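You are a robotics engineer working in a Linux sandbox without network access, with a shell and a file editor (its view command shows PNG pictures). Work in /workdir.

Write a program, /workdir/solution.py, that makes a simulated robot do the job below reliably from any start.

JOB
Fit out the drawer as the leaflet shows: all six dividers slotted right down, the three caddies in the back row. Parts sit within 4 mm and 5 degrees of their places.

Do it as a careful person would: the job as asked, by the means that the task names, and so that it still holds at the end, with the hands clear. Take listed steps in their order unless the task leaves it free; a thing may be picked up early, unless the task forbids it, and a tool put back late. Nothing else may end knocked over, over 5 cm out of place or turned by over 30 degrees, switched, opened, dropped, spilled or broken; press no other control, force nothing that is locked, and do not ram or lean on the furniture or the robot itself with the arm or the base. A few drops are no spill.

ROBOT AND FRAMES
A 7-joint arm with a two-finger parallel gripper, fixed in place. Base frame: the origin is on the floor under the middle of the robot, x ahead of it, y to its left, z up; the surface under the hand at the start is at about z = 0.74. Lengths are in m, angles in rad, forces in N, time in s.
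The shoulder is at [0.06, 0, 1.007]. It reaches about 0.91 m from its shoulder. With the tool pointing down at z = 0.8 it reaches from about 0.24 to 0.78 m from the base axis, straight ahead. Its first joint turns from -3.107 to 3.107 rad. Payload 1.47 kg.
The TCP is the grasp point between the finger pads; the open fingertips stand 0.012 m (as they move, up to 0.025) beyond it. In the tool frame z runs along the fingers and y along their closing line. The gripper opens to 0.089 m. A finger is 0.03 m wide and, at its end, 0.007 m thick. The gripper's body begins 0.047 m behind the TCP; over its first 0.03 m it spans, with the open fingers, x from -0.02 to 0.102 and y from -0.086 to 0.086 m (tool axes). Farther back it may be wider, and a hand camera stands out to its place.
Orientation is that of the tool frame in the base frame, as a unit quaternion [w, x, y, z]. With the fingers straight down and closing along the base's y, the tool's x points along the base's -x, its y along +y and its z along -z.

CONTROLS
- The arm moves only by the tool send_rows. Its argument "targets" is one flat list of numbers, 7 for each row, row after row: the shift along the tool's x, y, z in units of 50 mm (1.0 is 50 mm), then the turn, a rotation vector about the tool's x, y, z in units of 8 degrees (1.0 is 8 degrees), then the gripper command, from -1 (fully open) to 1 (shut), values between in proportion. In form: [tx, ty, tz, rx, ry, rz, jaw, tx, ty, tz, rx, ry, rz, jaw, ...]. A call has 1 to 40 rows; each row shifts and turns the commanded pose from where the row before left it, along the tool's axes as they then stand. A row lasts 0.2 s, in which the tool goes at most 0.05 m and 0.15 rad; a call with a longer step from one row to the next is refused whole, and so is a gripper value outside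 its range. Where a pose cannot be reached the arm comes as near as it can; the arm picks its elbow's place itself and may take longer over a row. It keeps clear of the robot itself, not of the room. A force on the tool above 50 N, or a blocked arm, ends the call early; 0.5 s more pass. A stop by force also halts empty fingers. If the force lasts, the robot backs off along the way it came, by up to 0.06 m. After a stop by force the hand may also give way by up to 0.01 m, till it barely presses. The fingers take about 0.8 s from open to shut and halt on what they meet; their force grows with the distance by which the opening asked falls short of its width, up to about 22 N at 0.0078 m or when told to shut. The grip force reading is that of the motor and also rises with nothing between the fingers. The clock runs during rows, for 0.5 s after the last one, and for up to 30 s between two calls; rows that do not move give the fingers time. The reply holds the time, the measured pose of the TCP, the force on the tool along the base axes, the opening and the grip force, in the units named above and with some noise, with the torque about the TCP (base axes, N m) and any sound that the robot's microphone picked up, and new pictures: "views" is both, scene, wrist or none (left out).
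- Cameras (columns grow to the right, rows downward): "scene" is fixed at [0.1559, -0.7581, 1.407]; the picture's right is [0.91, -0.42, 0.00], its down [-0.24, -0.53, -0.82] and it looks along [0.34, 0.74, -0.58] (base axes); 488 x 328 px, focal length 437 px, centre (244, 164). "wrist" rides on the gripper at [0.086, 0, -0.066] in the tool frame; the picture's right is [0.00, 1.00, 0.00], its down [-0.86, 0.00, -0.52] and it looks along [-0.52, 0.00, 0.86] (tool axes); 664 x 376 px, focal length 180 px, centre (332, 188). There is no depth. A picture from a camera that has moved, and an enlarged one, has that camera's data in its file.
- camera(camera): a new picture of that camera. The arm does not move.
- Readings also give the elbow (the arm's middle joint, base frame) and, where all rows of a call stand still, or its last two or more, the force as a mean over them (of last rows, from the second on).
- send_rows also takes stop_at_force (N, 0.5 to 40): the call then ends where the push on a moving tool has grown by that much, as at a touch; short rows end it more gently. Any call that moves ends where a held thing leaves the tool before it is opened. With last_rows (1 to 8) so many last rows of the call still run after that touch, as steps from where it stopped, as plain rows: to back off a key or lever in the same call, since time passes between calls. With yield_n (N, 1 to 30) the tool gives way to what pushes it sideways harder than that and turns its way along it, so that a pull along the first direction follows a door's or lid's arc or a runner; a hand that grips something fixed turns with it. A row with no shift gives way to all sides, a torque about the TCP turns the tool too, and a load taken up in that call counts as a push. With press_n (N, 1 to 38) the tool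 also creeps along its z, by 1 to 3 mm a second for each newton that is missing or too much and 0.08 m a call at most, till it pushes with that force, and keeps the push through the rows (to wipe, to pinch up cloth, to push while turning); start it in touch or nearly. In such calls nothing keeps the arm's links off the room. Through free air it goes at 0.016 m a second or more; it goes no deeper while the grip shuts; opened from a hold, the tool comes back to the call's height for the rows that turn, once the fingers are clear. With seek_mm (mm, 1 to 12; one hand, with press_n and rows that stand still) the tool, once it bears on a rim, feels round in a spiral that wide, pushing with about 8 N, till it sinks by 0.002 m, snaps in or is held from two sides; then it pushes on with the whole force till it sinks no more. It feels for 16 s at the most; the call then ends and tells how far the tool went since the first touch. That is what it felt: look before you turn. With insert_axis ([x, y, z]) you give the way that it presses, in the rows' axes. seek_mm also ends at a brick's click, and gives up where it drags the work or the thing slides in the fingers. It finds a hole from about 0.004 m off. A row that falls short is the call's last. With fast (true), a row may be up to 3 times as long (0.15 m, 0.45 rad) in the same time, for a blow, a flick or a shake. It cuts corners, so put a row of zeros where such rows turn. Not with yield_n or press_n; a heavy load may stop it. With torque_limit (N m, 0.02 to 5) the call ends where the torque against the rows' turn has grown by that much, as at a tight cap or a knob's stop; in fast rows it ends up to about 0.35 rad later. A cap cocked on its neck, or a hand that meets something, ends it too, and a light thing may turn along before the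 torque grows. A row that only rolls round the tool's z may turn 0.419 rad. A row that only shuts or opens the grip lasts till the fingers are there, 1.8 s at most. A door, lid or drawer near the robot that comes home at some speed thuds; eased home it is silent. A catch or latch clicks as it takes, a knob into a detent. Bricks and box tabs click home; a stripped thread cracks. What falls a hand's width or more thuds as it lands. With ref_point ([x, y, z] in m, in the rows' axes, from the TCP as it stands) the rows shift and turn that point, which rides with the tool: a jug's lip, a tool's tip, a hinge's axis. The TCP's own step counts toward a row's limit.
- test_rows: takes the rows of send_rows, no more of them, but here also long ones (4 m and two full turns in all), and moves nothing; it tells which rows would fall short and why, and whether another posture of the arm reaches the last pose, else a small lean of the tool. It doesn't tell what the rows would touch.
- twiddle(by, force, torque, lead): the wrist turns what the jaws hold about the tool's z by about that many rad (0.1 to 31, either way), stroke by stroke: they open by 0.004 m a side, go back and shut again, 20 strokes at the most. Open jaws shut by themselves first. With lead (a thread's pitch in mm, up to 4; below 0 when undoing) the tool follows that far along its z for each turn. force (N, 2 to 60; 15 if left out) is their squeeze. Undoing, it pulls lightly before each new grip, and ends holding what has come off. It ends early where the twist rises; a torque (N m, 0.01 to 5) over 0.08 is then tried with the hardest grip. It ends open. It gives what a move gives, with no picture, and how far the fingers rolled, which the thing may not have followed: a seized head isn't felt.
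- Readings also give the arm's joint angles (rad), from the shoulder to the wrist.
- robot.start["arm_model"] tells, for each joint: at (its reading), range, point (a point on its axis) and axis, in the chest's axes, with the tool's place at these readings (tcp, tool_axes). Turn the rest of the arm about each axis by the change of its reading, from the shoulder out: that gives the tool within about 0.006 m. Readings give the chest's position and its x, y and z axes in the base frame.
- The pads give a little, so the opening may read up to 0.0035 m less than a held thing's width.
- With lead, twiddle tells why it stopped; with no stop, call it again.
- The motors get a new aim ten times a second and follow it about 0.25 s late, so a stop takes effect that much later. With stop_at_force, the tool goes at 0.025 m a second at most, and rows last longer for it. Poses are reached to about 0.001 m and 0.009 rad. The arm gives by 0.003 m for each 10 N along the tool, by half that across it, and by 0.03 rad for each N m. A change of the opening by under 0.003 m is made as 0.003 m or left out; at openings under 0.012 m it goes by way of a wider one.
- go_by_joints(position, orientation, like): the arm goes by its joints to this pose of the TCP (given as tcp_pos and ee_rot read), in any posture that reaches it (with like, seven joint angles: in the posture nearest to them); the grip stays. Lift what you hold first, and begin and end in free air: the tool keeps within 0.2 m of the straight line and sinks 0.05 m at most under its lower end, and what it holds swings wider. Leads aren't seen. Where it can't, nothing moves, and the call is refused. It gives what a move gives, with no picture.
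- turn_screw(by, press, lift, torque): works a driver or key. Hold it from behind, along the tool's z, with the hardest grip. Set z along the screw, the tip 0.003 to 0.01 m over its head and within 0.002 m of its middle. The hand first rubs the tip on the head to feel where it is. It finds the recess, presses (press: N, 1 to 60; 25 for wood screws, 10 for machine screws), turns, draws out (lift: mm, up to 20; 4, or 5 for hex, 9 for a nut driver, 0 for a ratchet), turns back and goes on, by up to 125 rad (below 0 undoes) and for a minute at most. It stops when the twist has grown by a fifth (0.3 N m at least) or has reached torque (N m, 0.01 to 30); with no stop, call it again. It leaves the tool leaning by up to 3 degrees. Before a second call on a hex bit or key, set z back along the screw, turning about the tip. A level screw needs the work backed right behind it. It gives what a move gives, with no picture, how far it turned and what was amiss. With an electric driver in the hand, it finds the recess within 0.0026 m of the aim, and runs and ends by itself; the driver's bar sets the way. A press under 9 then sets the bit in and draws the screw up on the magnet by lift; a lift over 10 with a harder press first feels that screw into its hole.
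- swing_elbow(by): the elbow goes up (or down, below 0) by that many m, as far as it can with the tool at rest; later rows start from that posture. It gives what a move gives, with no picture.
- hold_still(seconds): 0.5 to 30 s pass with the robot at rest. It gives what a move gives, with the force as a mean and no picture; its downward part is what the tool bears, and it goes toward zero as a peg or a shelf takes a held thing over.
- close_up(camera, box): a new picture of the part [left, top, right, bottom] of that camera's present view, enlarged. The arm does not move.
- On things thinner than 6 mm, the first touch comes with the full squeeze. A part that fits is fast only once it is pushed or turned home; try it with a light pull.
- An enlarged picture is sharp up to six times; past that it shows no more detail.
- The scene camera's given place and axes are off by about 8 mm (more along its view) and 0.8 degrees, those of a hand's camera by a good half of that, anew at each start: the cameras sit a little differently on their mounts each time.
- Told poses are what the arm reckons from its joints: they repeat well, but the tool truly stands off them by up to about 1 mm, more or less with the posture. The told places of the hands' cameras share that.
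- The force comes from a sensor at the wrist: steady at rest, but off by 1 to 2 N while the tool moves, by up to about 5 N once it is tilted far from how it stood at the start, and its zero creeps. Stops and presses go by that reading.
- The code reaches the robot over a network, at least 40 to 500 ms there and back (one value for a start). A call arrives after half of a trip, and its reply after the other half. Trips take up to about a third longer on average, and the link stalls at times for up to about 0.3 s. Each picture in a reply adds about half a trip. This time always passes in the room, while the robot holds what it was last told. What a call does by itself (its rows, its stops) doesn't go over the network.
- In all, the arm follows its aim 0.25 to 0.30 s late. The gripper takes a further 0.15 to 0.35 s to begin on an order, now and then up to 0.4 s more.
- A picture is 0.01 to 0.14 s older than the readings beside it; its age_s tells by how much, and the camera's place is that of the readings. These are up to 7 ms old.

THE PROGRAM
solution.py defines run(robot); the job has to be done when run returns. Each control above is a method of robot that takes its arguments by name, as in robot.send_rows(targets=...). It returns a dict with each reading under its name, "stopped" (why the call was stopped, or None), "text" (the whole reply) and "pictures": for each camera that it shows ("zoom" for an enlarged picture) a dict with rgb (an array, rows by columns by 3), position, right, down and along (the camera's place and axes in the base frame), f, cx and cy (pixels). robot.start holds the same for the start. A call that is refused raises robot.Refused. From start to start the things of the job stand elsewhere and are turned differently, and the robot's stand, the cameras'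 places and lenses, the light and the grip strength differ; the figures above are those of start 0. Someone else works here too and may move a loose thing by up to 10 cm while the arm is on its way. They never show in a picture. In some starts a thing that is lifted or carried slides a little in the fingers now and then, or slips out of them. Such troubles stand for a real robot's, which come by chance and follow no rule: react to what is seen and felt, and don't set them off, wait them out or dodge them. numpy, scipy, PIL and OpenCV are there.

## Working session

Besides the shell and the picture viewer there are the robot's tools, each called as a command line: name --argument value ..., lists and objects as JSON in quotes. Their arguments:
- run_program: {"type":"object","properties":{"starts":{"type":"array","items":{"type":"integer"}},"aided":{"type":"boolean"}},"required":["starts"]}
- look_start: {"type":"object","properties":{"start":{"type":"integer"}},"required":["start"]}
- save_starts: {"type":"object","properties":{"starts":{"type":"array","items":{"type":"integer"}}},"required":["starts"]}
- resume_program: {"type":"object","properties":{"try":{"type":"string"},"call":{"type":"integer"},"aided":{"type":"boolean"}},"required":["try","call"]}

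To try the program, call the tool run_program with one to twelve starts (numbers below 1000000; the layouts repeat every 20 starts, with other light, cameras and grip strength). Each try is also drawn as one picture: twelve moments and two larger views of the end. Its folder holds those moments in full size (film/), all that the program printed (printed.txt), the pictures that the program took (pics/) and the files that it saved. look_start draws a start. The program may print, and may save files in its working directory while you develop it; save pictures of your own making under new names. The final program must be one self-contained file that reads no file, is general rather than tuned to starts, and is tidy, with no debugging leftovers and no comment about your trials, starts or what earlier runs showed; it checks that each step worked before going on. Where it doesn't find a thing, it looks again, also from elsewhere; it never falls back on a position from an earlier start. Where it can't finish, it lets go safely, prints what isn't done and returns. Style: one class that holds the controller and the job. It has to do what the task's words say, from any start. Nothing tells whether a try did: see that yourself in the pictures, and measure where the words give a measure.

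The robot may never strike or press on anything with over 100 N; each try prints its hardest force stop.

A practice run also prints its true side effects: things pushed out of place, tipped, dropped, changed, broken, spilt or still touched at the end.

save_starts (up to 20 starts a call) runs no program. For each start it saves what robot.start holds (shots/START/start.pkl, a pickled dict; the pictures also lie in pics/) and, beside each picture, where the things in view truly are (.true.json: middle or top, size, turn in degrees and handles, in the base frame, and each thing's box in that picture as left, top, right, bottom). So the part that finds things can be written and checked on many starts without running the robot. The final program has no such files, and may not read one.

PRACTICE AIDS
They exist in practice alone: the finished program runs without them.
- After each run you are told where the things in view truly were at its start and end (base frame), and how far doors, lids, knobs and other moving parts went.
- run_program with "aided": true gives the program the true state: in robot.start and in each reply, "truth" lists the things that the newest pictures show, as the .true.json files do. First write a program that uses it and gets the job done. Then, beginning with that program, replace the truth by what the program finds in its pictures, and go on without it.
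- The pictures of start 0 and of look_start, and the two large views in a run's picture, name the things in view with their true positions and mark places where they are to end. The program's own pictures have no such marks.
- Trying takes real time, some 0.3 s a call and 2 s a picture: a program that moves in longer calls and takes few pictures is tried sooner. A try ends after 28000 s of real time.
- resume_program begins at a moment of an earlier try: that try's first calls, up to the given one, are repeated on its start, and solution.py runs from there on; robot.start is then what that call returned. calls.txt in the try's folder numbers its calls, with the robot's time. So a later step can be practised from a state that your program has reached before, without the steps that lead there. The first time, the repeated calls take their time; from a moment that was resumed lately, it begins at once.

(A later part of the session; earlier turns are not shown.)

View /workdir/v/sv0.png

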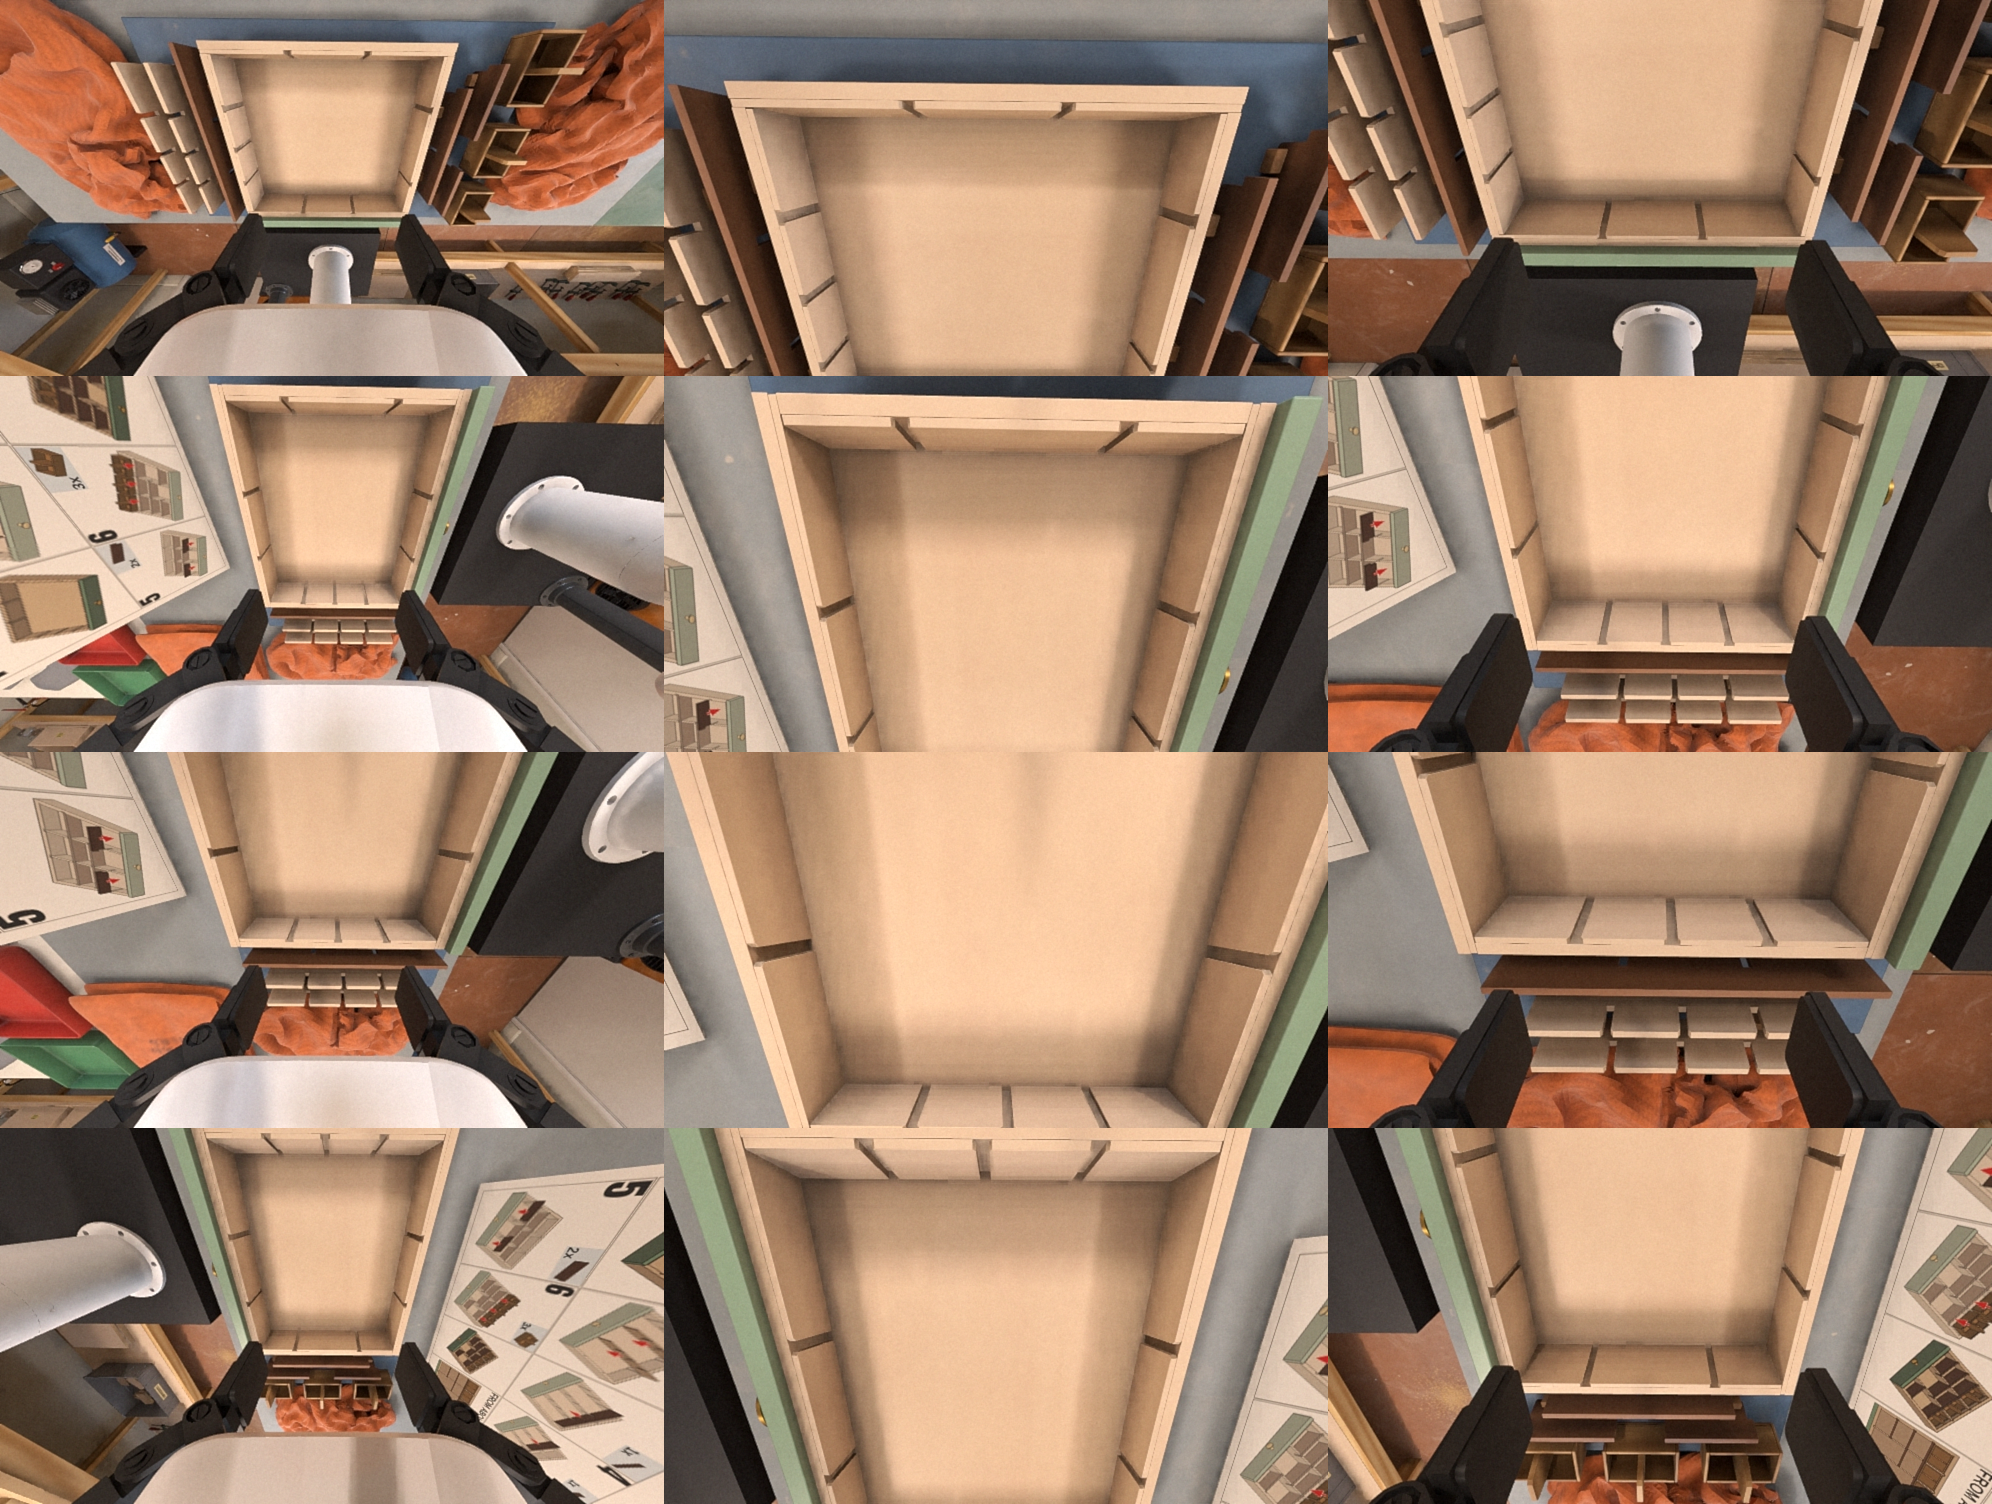

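View /workdir/v/sv2.png

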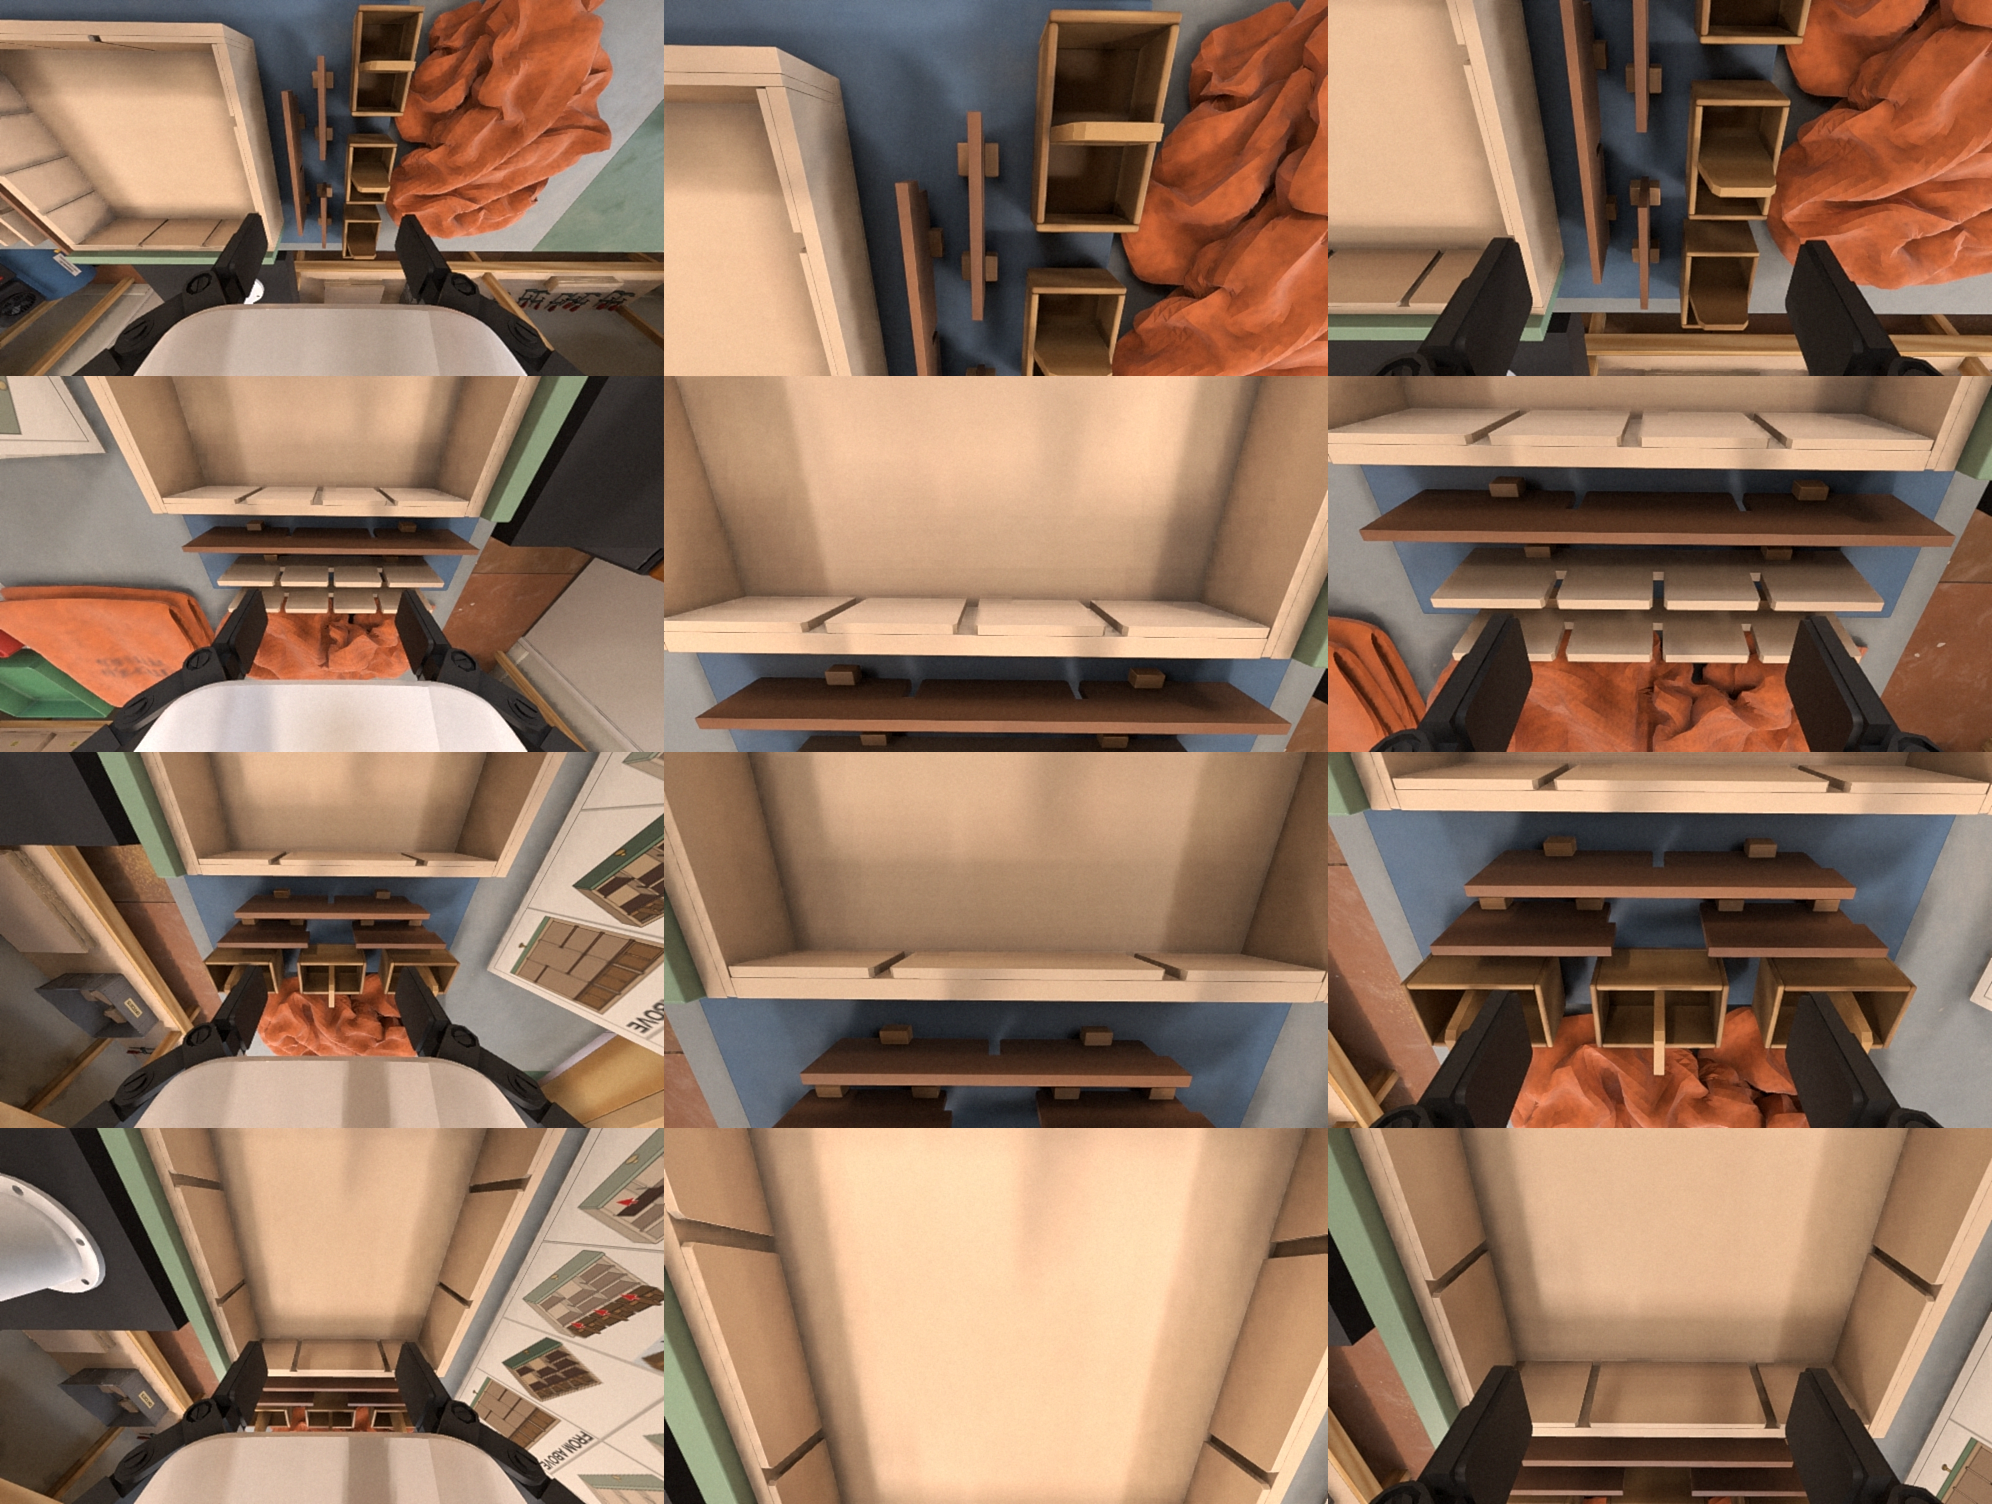

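```bash
mkdir -p /workdir/dev && cd /workdir && cat > dev/geo.py <<'E'
import numpy as np, cv2, pickle
from scipy.spatial.transform import Rotation as Rot
from scipy.optimize import least_squares
from scipy import ndimage as ndi
np.set_printoptions(precision=4,suppress=True,linewidth=170)
def cam(p,m):
    R=np.array([p['right'],p['down'],p['along']]).T
    u,_,vt=np.linalg.svd(R); R=u@vt
    return R@Rot.from_rotvec(m[3:6]).as_matrix(), np.array(p['position'])+R@m[:3]
def proj(p,m,X):
    R,t=cam(p,m); c=(X-t)@R
    f=p['f']*(1+(m[6] if len(m)>6 else 0))
    return np.stack([p['cx']-0.5+f*c[...,0]/c[...,2],p['cy']-0.5+f*c[...,1]/c[...,2]],-1),c[...,2]
def back(p,m,uv,axis,val):
    R,t=cam(p,m); d=R@np.array([(uv[0]+.5-p['cx'])/p['f'],(uv[1]+.5-p['cy'])/p['f'],1]); return t+d*(val-t[axis])/d[axis]
def ortho(p,m,o,ex,ey,w,h,res):
    a,b=np.meshgrid(np.arange(int(w/res))*res,np.arange(int(h/res))*res)
    X=np.array(o)+a[...,None]*np.array(ex)+b[...,None]*np.array(ey)
    uv,z=proj(p,m,X); uv[z<0]=-100
    return cv2.remap(np.ascontiguousarray(p['rgb'][:,:,::-1]),uv[...,0].astype('f4'),uv[...,1].astype('f4'),cv2.INTER_CUBIC)
def draw(p,m,segs,k=2):
    im=cv2.resize(p['rgb'][:,:,::-1],None,fx=k,fy=k,interpolation=cv2.INTER_CUBIC)
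    for s in segs:
        t=np.linspace(0,1,max(3,int(np.linalg.norm(s[1]-s[0])/0.002)))[:,None]
        uv,z=proj(p,m,s[0]*(1-t)+s[1]*t)
        for (u,v),zz in zip(uv,z):
            if zz>0.02 and 0<=u<p['rgb'].shape[1]-1 and 0<=v<p['rgb'].shape[0]-1: cv2.circle(im,(int(((u+.5)*k-.5)*16),int(((v+.5)*k-.5)*16)),12,(0,0,255),-1,cv2.LINE_AA,4)
    return im
def hidden(X,eye,boxes,eps=0.0007):
    d=eye-X; L=np.linalg.norm(d,axis=1,keepdims=True); d=d/L; d[np.abs(d)<1e-9]=1e-9
    h=np.zeros(len(X),bool)
    for lo,hi in boxes:
        a=(np.array(lo)+eps*.3-X)/d; b=(np.array(hi)-eps*.3-X)/d
        t0=np.minimum(a,b).max(1); t1=np.maximum(a,b).min(1)
        h|=(t1>np.maximum(t0,0)+1e-4)&(t0<L[:,0])
    return h
def search(p,m,segs,boxes,rng,step=0.004,thr=3):
    R,eye=cam(p,m); out=[]
    if 'g' not in p: p['g']=cv2.GaussianBlur(p['rgb'].astype('f4'),(0,0),0.7)
    g=p['g']; H,W=g.shape[:2]
    I=[];T=[]
    for i,s in enumerate(segs):
        n=max(1,int(np.linalg.norm(s[1]-s[0])/step)); T+=list((np.arange(n)+.5)/n); I+=[i]*n
    I=np.array(I);T=np.array(T); S=np.array(segs); X=S[I,0]*(1-T[:,None])+S[I,1]*T[:,None]
    D=S[I,1]-S[I,0]; D/=np.linalg.norm(D,axis=1,keepdims=True)
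    uv,z=proj(p,m,X); u2,_=proj(p,m,X+D*1e-3); t=u2-uv; sc=np.linalg.norm(t,axis=1); t/=sc[:,None]+1e-9; n=np.stack([-t[:,1],t[:,0]],1)
    ok=(z>0.03)&(uv[:,0]>6)&(uv[:,0]<W-7)&(uv[:,1]>6)&(uv[:,1]<H-7)&~hidden(X,eye,boxes)&(sc>0.25*p['f']*1e-3/np.abs(z))
    I,T,uv,t,n,z,sc=I[ok],T[ok],uv[ok],t[ok],n[ok],z[ok],sc[ok]
    if not len(I): return I,T,uv,n
    r=np.maximum(rng*p['f']/z,1.5); K=int(np.ceil(r.max()*2))+3
    o=np.arange(-K,K+1)*.5; prof=0
    for a in np.linspace(-1,1,5):
        q=uv[:,None]+o[None,:,None]*n[:,None]+(a*sc*min(step*400,1.5))[:,None,None]*t[:,None]
        prof=prof+cv2.remap(g,q[...,0].astype('f4'),q[...,1].astype('f4'),cv2.INTER_LINEAR,borderMode=cv2.BORDER_REPLICATE)/5
    gr=np.linalg.norm(prof[:,2:]-prof[:,:-2],axis=2); oo=o[1:-1]
    pk=np.zeros_like(gr); pk[:,1:-1]=gr[:,1:-1]*((gr[:,1:-1]>=gr[:,2:])&(gr[:,1:-1]>gr[:,:-2]))
    pk*=np.abs(oo)[None]<=r[:,None]
    k=np.argmax(pk,1); a=np.arange(len(k)); good=pk[a,k]>thr; k=np.clip(k,1,len(oo)-2)
    l,c,rr=gr[a,k-1],gr[a,k],gr[a,k+1]; off=oo[k]+.5*.5*(l-rr)/np.minimum(l-2*c+rr,-1e-6)
    dark=prof.max(2).min(1)<28
    good&=~dark
    return I[good],T[good],(uv+off[:,None]*n)[good],n[good]
E
cat > dev/fit1.py <<'E'
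import sys; sys.path.insert(0,'dev')
from geo import *
S=pickle.load(open('runs/004_start5/survey.pkl','rb'))
# hand-picked rim corners: (view, u, v, point id)
obs=[(1,61,81,0),(1,584,87,1),(1,84,112,2),(1,561,113,3),(4,88,16,1),(4,611,27,4),(4,120,48,3),(4,581,55,5),(5,200,273,0),(5,483,278,6),(5,210,265,2),(5,465,269,7),(11,185,264,4),(11,471,266,1),(2,171,247,6),(2,479,248,4),(10,82,21,7),(10,554,22,2)]
P0=np.array([[.5425,.155,.815],[.5425,-.145,.815],[.53,.143,.815],[.53,-.133,.815],[.2825,-.145,.815],[.295,-.133,.815],[.2825,.155,.815],[.295,.143,.815]])
def model(g):
    x,y,z,a,b,w=g
    return np.array([[x+a,y+b,z],[x+a,y-b,z],[x+a-w,y+b-w,z],[x+a-w,y-b+w,z],[x-a,y-b,z],[x-a+w,y-b+w,z],[x-a,y+b,z],[x-a+w,y+b-w,z]])
def res(v):
    P=model(v[6:]); return np.concatenate([proj(S[i],v[:6],P[k])[0]-[u,w] for i,u,w,k in obs]+[v[:3]/0.005,v[3:6]/0.01])
r=least_squares(res,[0]*6+[.4125,.005,.815,.13,.15,.012],loss='soft_l1'); print(r.x,r.fun)
E
python3 dev/fit1.py
```

```text
[-0.0009 -0.0065 -0.0026 -0.0011  0.0025 -0.0061  0.4105  0.006   0.7832  0.1389  0.1614  0.0123] [-0.3516  3.2735  2.0928  0.4541  3.7644 -2.7039 -1.6451 -0.9058  1.9428  1.3468  0.51   -1.8232  0.1254  0.5313 -0.9527  0.1935 -0.9403  1.2598 -5.0442 -1.6792 -0.536
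  0.1174  3.1884 -1.9289 -3.4683  1.2416 -5.5807  0.9295 -4.6304 -1.7352  5.306  -1.3565 -0.8083 -0.0628  2.0954  0.1133 -0.1881 -1.3065 -0.5283 -0.1058  0.2511 -0.6067]
```

```bash
cd /workdir && cat >> dev/fit1.py <<'E'
def res(v):
    P=model(v[7:]); return np.concatenate([proj(S[i],v[:7],P[k])[0]-[u,w] for i,u,w,k in obs]+[v[:3]/0.005,v[3:6]/0.01])
r=least_squares(res,[0]*7+[.4125,.005,.815,.13,.15,.012],loss='soft_l1'); print(r.x,r.fun)
for i in range(12): print({k:v for k,v in S[i].items() if k!='rgb'})
E
python3 dev/fit1.py; python3 -c "
import pickle,cv2
S=pickle.load(open('runs/004_start5/survey.pkl','rb'))
for i in (1,4,5): cv2.imwrite(f'v/a{i}.png',cv2.resize(S[i]['rgb'][:,:,::-1],None,fx=2,fy=2))"
```

```text
[-0.0009 -0.0065 -0.0026 -0.0011  0.0025 -0.0061  0.4105  0.006   0.7832  0.1389  0.1614  0.0123] [-0.3516  3.2735  2.0928  0.4541  3.7644 -2.7039 -1.6451 -0.9058  1.9428  1.3468  0.51   -1.8232  0.1254  0.5313 -0.9527  0.1935 -0.9403  1.2598 -5.0442 -1.6792 -0.536
  0.1174  3.1884 -1.9289 -3.4683  1.2416 -5.5807  0.9295 -4.6304 -1.7352  5.306  -1.3565 -0.8083 -0.0628  2.0954  0.1133 -0.1881 -1.3065 -0.5283 -0.1058  0.2511 -0.6067]
[-0.001  -0.0031 -0.0016  0.0135  0.0031 -0.0068 -0.063   0.4101  0.0065  0.7734  0.1514  0.1748  0.0134] [ 0.2274  2.3826  1.4123  0.2743  4.6192 -3.0688 -2.5715 -0.662   0.6093  0.5351  0.3002 -1.6776 -0.9132  0.3664 -1.4245  0.8227  0.3693  0.7792 -7.8902 -2.0182  0.5304
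 -0.2295  0.5941 -2.1379 -1.184   0.9238 -7.4146  0.7634 -1.5991 -0.2738  1.963   0.2825 -0.6767 -0.5538  3.4001  0.1519 -0.1986 -0.619  -0.3153  1.3519  0.3107 -0.6843]
{'position': array([ 0.5059, -0.0002,  1.0659]), 'right': array([-0.0017, -1.    ,  0.0001]), 'down': array([-0.8542,  0.0014,  0.5199]), 'along': array([-0.5199,  0.0008, -0.8542]), 'f': 180.4, 'cx': 332.0, 'cy': 188.0, 'age_s': 0.051, 'tcp': [0.4198, -0.0001, 1.0002], 'q': [0.001, 1.0, 0.0, -0.002], 'joints': [0.01, -0.391, -0.009, 2.328, -0.005, 1.206, 0.005], 'kind': 'wrist'}
{'position': array([ 0.5059, -0.0002,  1.0661]), 'right': array([-0.0016, -1.    ,  0.0001]), 'down': array([-0.8544,  0.0014,  0.5196]), 'along': array([-0.5196,  0.0008, -0.8544]), 'f': 360.7, 'cx': 332.0, 'cy': 376.0, 'age_s': 0.019, 'tcp': [0.4198, -0.0001, 1.0002], 'q': [0.001, 1.0, 0.0, -0.002], 'joints': [0.01, -0.391, -0.009, 2.328, -0.005, 1.206, 0.005], 'kind': 'zoom'}
{'position': array([ 0.5059, -0.0002,  1.0661]), 'right': array([-0.0017, -1.    ,  0.0001]), 'down': array([-0.8544,  0.0014,  0.5195]), 'along': array([-0.5195,  0.0008, -0.8544]), 'f': 360.7, 'cx': 332.0, 'cy': 188.0, 'age_s': 0.051, 'tcp': [0.4198, -0.0001, 1.0002], 'q': [0.001, 1.0, 0.0, -0.002], 'joints': [0.01, -0.391, -0.009, 2.328, -0.005, 1.206, 0.005], 'kind': 'zoom'}
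{'position': array([ 0.4198, -0.0867,  1.0462]), 'right': array([-1.    , -0.0038,  0.002 ]), 'down': array([-0.0023,  0.8558,  0.5174]), 'along': array([-0.0036,  0.5174, -0.8557]), 'f': 180.4, 'cx': 332.0, 'cy': 188.0, 'age_s': 0.019, 'tcp': [0.4197, -0.0003, 0.9803], 'q': [0.001, 0.709, -0.705, -0.001], 'joints': [-0.241, -0.389, 0.215, 2.377, 0.087, 1.148, 1.487], 'kind': 'wrist'}
{'position': array([ 0.4199, -0.0866,  1.0463]), 'right': array([-1.    , -0.0043,  0.0017]), 'down': array([-0.0029,  0.8558,  0.5174]), 'along': array([-0.0037,  0.5174, -0.8557]), 'f': 360.7, 'cx': 332.0, 'cy': 376.0, 'age_s': 0.037, 'tcp': [0.4197, -0.0003, 0.9803], 'q': [0.001, 0.709, -0.705, -0.001], 'joints': [-0.241, -0.389, 0.215, 2.377, 0.087, 1.148, 1.487], 'kind': 'zoom'}
{'position': array([ 0.4199, -0.0866,  1.0462]), 'right': array([-1.    , -0.0044,  0.0018]), 'down': array([-0.0029,  0.8558,  0.5174]), 'along': array([-0.0038,  0.5174, -0.8557]), 'f': 360.7, 'cx': 332.0, 'cy': 188.0, 'age_s': 0.045, 'tcp': [0.4197, -0.0003, 0.9803], 'q': [0.001, 0.709, -0.705, -0.001], 'joints': [-0.241, -0.389, 0.215, 2.377, 0.087, 1.148, 1.487], 'kind': 'zoom'}
{'position': array([0.4199, 0.0337, 0.9863]), 'right': array([-1.    , -0.0037,  0.0015]), 'down': array([-0.0024,  0.8572,  0.515 ]), 'along': array([-0.0032,  0.515 , -0.8572]), 'f': 180.4, 'cx': 332.0, 'cy': 188.0, 'age_s': 0.037, 'tcp': [0.42, 0.1201, 0.92], 'q': [0.002, 0.709, -0.705, 0.001], 'joints': [-0.108, -0.265, 0.414, 2.435, 0.126, 0.956, 1.785], 'kind': 'wrist'}
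{'position': array([0.4199, 0.0336, 0.9863]), 'right': array([-1.    , -0.0039,  0.0014]), 'down': array([-0.0027,  0.8571,  0.5151]), 'along': array([-0.0032,  0.5151, -0.8571]), 'f': 360.7, 'cx': 332.0, 'cy': 376.0, 'age_s': 0.022, 'tcp': [0.42, 0.1201, 0.92], 'q': [0.002, 0.709, -0.705, 0.001], 'joints': [-0.108, -0.265, 0.414, 2.435, 0.126, 0.956, 1.785], 'kind': 'zoom'}
{'position': array([0.4199, 0.0336, 0.9864]), 'right': array([-1.    , -0.004 ,  0.0013]), 'down': array([-0.0028,  0.8571,  0.5151]), 'along': array([-0.0032,  0.5151, -0.8571]), 'f': 360.7, 'cx': 332.0, 'cy': 188.0, 'age_s': 0.021, 'tcp': [0.42, 0.1201, 0.92], 'q': [0.002, 0.709, -0.705, 0.001], 'joints': [-0.108, -0.265, 0.414, 2.435, 0.126, 0.956, 1.785], 'kind': 'zoom'}
{'position': array([0.4201, 0.0862, 1.0465]), 'right': array([ 1.    , -0.0031, -0.0042]), 'down': array([-0.0005, -0.8561,  0.5168]), 'along': array([-0.0052, -0.5168, -0.8561]), 'f': 180.4, 'cx': 332.0, 'cy': 188.0, 'age_s': 0.033, 'tcp': [0.4201, -0.0002, 0.9806], 'q': [-0.001, 0.708, 0.706, -0.001], 'joints': [0.197, -0.382, -0.176, 2.374, -0.072, 1.15, -1.504], 'kind': 'wrist'}
{'position': array([0.4201, 0.0862, 1.0464]), 'right': array([ 1.    , -0.0034, -0.0043]), 'down': array([-0.0007, -0.8561,  0.5169]), 'along': array([-0.0055, -0.5169, -0.8561]), 'f': 360.7, 'cx': 332.0, 'cy': 376.0, 'age_s': 0.051, 'tcp': [0.4201, -0.0002, 0.9806], 'q': [-0.001, 0.708, 0.706, -0.001], 'joints': [0.197, -0.382, -0.176, 2.374, -0.072, 1.15, -1.504], 'kind': 'zoom'}
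{'position': array([0.4201, 0.0862, 1.0464]), 'right': array([ 1.    , -0.0035, -0.0043]), 'down': array([-0.0008, -0.8561,  0.5169]), 'along': array([-0.0056, -0.5169, -0.8561]), 'f': 360.7, 'cx': 332.0, 'cy': 188.0, 'age_s': 0.043, 'tcp': [0.4201, -0.0002, 0.9806], 'q': [-0.001, 0.708, 0.706, -0.001], 'joints': [0.197, -0.382, -0.176, 2.374, -0.072, 1.15, -1.504], 'kind': 'zoom'}
```

View /workdir/v/a4.png

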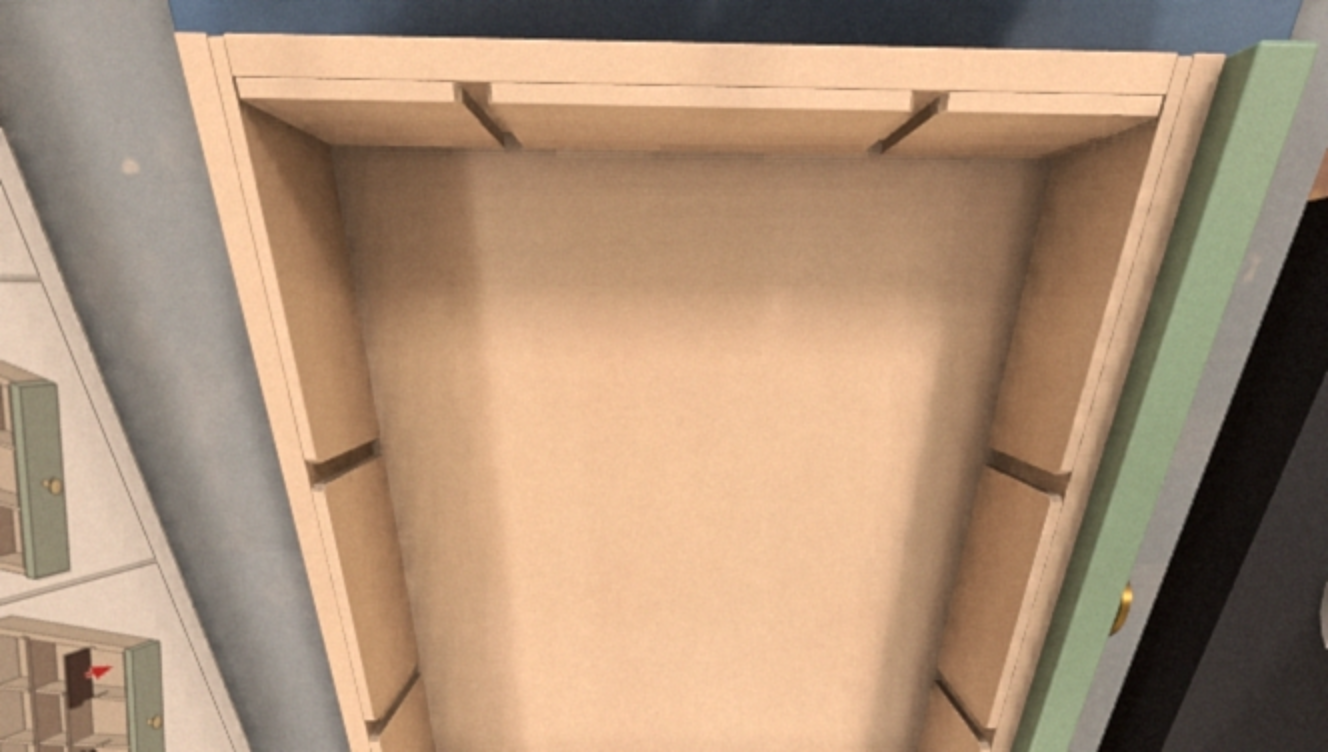

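```bash
cd /workdir && python3 - <<'E'
s=open('dev/geo.py').read()
s=s.replace("""    return np.stack([p['cx']-0.5+f*c[...,0]/c[...,2],p['cy']-0.5+f*c[...,1]/c[...,2]],-1),c[...,2]""",
"""    xy=c[...,:2]/c[...,2:]
    if len(m)>7:
        r2=np.minimum((xy**2).sum(-1,keepdims=True),6); xy=xy*(1+m[7]*r2+(m[8]*r2**2 if len(m)>8 else 0))
    return np.array([p['cx']-.5,p['cy']-.5])+f*xy,c[...,2]""")
open('dev/geo.py','w').write(s)
s=open('dev/fit1.py').read().replace("for i in range(12)","#")
s+='''
def res(v):
    P=model(v[8:]); return np.concatenate([proj(S[i],v[:8],P[k])[0]-[u,w] for i,u,w,k in obs]+[v[:3]/0.005,v[3:6]/0.01])
r=least_squares(res,[0]*8+[.4125,.005,.815,.13,.15,.012],loss='soft_l1'); print(r.x,r.fun)
def edge(p,a,b,n=30,r=5):
    g=cv2.GaussianBlur(p['rgb'].astype('f4'),(0,0),.8); a=np.array(a,float);b=np.array(b,float); d=(b-a)/np.linalg.norm(b-a); nn=np.array([-d[1],d[0]]); o=np.arange(-r,r,.1); out=[]
    for t in np.linspace(0,1,n):
        q=a+(b-a)*t+o[:,None]*nn
        pr=sum(cv2.remap(g,(q[:,0]+k*d[0]).astype('f4')[None],(q[:,1]+k*d[1]).astype('f4')[None],cv2.INTER_CUBIC)[0] for k in range(-3,4))
        out.append(o[5+np.argmax(np.linalg.norm(pr[10:]-pr[:-10],axis=1))])
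    out=np.array(out); x=np.arange(n); return out-np.polyval(np.polyfit(x,out,1),x)
np.set_printoptions(precision=1)
print(edge(S[1],(70,81),(575,87)))
print(edge(S[0],(130,18),(545,23)))
print(edge(S[4],(120,17),(580,26)))
'''
open('dev/fit1.py','w').write(s)
E
python3 dev/fit1.py
```

```text
[-0.0009 -0.0065 -0.0026 -0.0011  0.0025 -0.0061  0.4105  0.006   0.7832  0.1389  0.1614  0.0123] [-0.3516  3.2735  2.0928  0.4541  3.7644 -2.7039 -1.6451 -0.9058  1.9428  1.3468  0.51   -1.8232  0.1254  0.5313 -0.9527  0.1935 -0.9403  1.2598 -5.0442 -1.6792 -0.536
  0.1174  3.1884 -1.9289 -3.4683  1.2416 -5.5807  0.9295 -4.6304 -1.7352  5.306  -1.3565 -0.8083 -0.0628  2.0954  0.1133 -0.1881 -1.3065 -0.5283 -0.1058  0.2511 -0.6067]
[-0.001  -0.0031 -0.0016  0.0135  0.0031 -0.0068 -0.063   0.4101  0.0065  0.7734  0.1514  0.1748  0.0134] [ 0.2274  2.3826  1.4123  0.2743  4.6192 -3.0688 -2.5715 -0.662   0.6093  0.5351  0.3002 -1.6776 -0.9132  0.3664 -1.4245  0.8227  0.3693  0.7792 -7.8902 -2.0182  0.5304
 -0.2295  0.5941 -2.1379 -1.184   0.9238 -7.4146  0.7634 -1.5991 -0.2738  1.963   0.2825 -0.6767 -0.5538  3.4001  0.1519 -0.1986 -0.619  -0.3153  1.3519  0.3107 -0.6843]
[-0.001   0.0002  0.0002  0.0103  0.003  -0.0068 -0.0862 -0.0205  0.4097  0.0068  0.7796  0.1541  0.1779  0.0142] [-0.1598  3.0897  1.9039  0.3043  4.275  -2.5541 -2.3028 -0.6758  0.5729  0.5372  0.2712 -0.5143 -0.8926 -0.1906 -1.1733  1.1775  0.4076  0.787  -7.5539 -2.0843  0.8122
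 -0.4618  0.7532 -2.4354 -1.6692  0.6871 -7.2275  0.6114 -1.8934 -0.181   2.1246  0.4248 -0.3716  0.0967  2.9452 -0.3281 -0.1907  0.0494  0.0419  1.0328  0.295  -0.6841]
[ 0.1  0.1  0.   0.1  0.1 -0.1 -0.1 -0.1  0.1 -0.  -0.  -0.1 -0.1  0.   0.  -0.  -0.1 -0.2  0.1  0.1  0.  -0.1 -0.1  0.1  0.1 -0.  -0.  -0.   0.1  0.1]
[ 0.3  0.1  0.  -0.1 -0.2 -0.1  0.2  0.1 -0.1 -0.2 -0.1  0.1  0.2  0.1  0.  -0.2 -0.3  0.1  0.1  0.3 -0.1 -0.6 -1.4 -1.2  1.6 -0.1  0.1  0.1  0.4  0.2]
[ 0.1 -0.1  0.1  0.2 -0.1  0.1  0.1 -0.2 -0.1  0.  -0.1 -0.  -0.  -0.1 -0.1  0.  -0.1  0.  -0.  -0.1 -0.1  0.  -0.1  0.   0.1  0.1 -0.   0.2  0.   0. ]
```

```bash
cd /workdir && cat > dev/o1.py <<'E'
import sys; sys.path.insert(0,'dev')
from geo import *
S=pickle.load(open('runs/004_start5/survey.pkl','rb'))
m=np.zeros(6)
ims=[]
for i in (0,3,9,18):
    im=ortho(S[i],m,[0.6,0.2,0.815],[0,-1,0],[-1,0,0],0.4,0.4,0.0006)
    def px(x,y): return (int((0.2-y)/0.0006),int((0.6-x)/0.0006))
    cv2.rectangle(im,px(.5425,.155),px(.2825,-.145),(0,0,255),1); ims.append(im)
cv2.imwrite('v/o.png',np.vstack([np.hstack(ims[:2]),np.hstack(ims[2:])]))
E
python3 dev/o1.py
```

```text
(no output)
```

View /workdir/v/o.png

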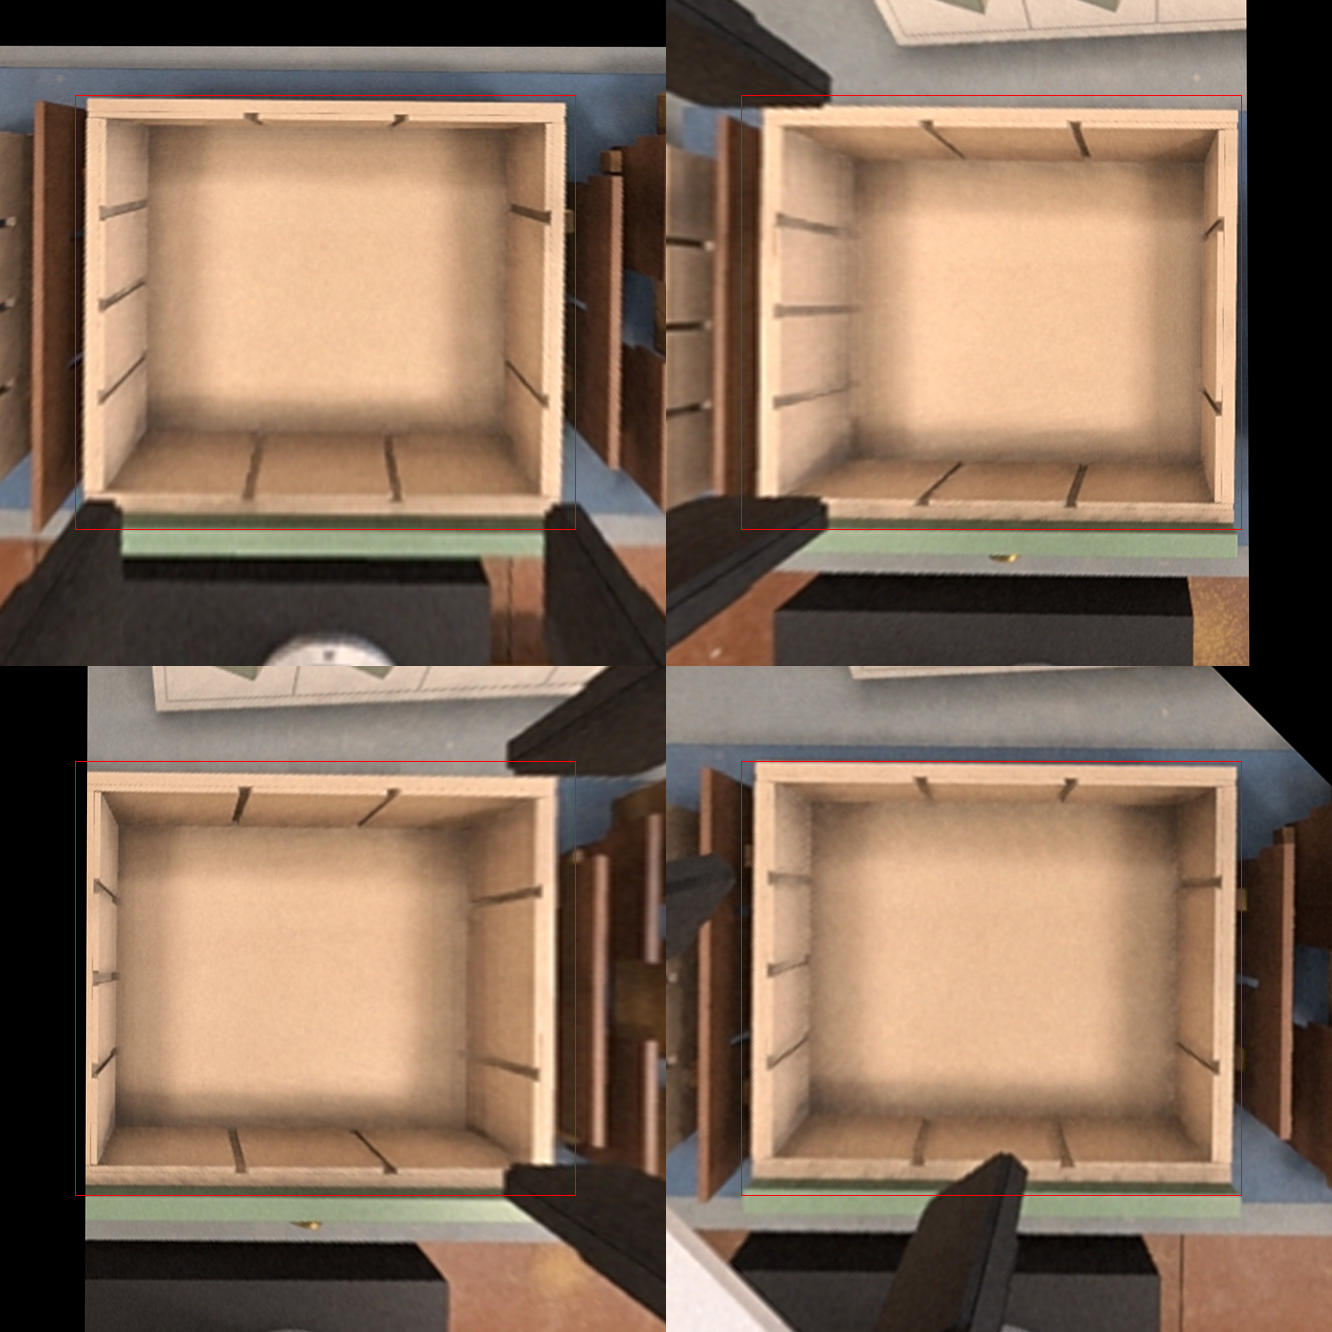

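```bash
cd /workdir && cat > dev/fit2.py <<'E'
import sys; sys.path.insert(0,'dev')
from geo import *
S=pickle.load(open('runs/004_start5/survey.pkl','rb'))
G=dict(x=.4125,y=.005,yaw=0,z=.807,ao=.13,bo=.15,ai=.118,bi=.138,px=-.146,pz=.827,pb=.15,pi=-.131,
       ly1=.272,ly2=.232,fy=.192,my=-.185,sy=-.22,dz=.805,t=.003,lx=.4,fx=.4,mx=.4,ll=.1215,fl=.1415,ml=.0955,sx1=.325,sx2=.475,sl=.0485)
K=list(G)
def model(v):
    g=dict(zip(K,v)); s=[]; B=[]
    def rect(x0,x1,y0,y1,z,which='0123'):
        c=[(x0,y0,z),(x1,y0,z),(x1,y1,z),(x0,y1,z)]
        return [(c[i],c[(i+1)%4]) for i in range(4) if str(i) in which]
    s+=rect(-g['ao'],g['ao'],-g['bo'],g['bo'],g['z'],'012')+rect(-g['ai'],g['ai'],-g['bi'],g['bi'],g['z'])
    s+=rect(g['px'],g['pi'],-g['pb'],g['pb'],g['pz'])
    R=Rot.from_euler('z',g['yaw']).as_matrix(); s=list(np.array(s)@R.T+[g['x'],g['y'],0])
    o=np.array([g['x'],g['y'],0])
    B+=[(o+[g['px'],-g['pb'],.749],o+[g['pi'],g['pb'],g['pz']])]
    for x,y,l in [('lx','ly1','ll'),('lx','ly2','ll'),('fx','fy','fl'),('mx','my','ml'),('sx1','sy','sl'),('sx2','sy','sl')]:
        s+=list(np.array(rect(g[x]-g[l],g[x]+g[l],g[y]-g['t'],g[y]+g['t'],g['dz'])))
    return np.array(s),B
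def fit(S,model,v,m,ranges,free_m=True,pose=None,prior=None):
  for rng in ranges:
    segs,B=model(v); O=[search(p,m,segs,B,rng) for p in S]
    def res(w):
        sg,_=model(w[7:]); out=[]
        for p,(I,T,uv,n) in zip(S,O):
            if len(I)==0: continue
            q,z=proj(p,w[:7],sg[I,0]*(1-T[:,None])+sg[I,1]*T[:,None]); out.append(((q-uv)*n).sum(1))
        return np.concatenate(out+[w[:3]/.005,w[3:6]/.01,[w[6]/1e-5],(w[7:]-v)/.01])
    r=least_squares(res,np.r_[m,v],loss='cauchy',f_scale=max(.5,rng*300),x_scale=1e-3,max_nfev=15); m,v=r.x[:7],r.x[7:]
    print(rng,len(r.fun),np.median(np.abs(r.fun)),m)
  return m,v
if __name__=='__main__':
    m,v=fit(S,model,np.array(list(G.values())),np.array([0,0,0,0,0,-.006,0]),[.006,.004,.003,.002,.0012])
    print({k:round(x,4) for k,x in zip(K,v.tolist())})
    pickle.dump((m,v),open('dev/fit2.pkl','wb'))
    cv2.imwrite('v/o.png',np.vstack([np.hstack([draw(S[i],m,model(v)[0],1.5) for i in r]) for r in [(1,4),(29,32),(25,22)]]))
E
time python3 dev/fit2.py
```

```text
0.006 16819 0.5803029488548941 [-0.0006  0.0058 -0.0104 -0.0007  0.0056 -0.009   0.0027]
0.004 16666 0.2991523513964002 [-0.0008  0.0046 -0.0101 -0.0048  0.0063 -0.0088  0.0032]
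0.003 16249 0.2940771463632601 [-0.0008  0.0044 -0.0101 -0.0055  0.0063 -0.0088  0.0032]
0.002 15808 0.272760744870927 [-0.0008  0.0045 -0.0101 -0.0052  0.0062 -0.0089  0.003 ]
0.0012 15317 0.2490773670599877 [-0.0008  0.0047 -0.0101 -0.0048  0.0062 -0.0089  0.0026]
{'x': 0.4112, 'y': 0.0056, 'yaw': 0.0, 'z': 0.8141, 'ao': 0.1298, 'bo': 0.15, 'ai': 0.1179, 'bi': 0.1379, 'px': -0.1544, 'pz': 0.8269, 'pb': 0.1526, 'pi': -0.1434, 'ly1': 0.271, 'ly2': 0.2325, 'fy': 0.1939, 'my': -0.1858, 'sy': -0.2197, 'dz': 0.811, 't': 0.0029, 'lx': 0.3996, 'fx': 0.3981, 'mx': 0.3981, 'll': 0.1203, 'fl': 0.1412, 'ml': 0.0975, 'sx1': 0.3189, 'sx2': 0.4758, 'sl': 0.0473}
real	0m15.264s
user	0m22.999s
sys	0m0.432s
```

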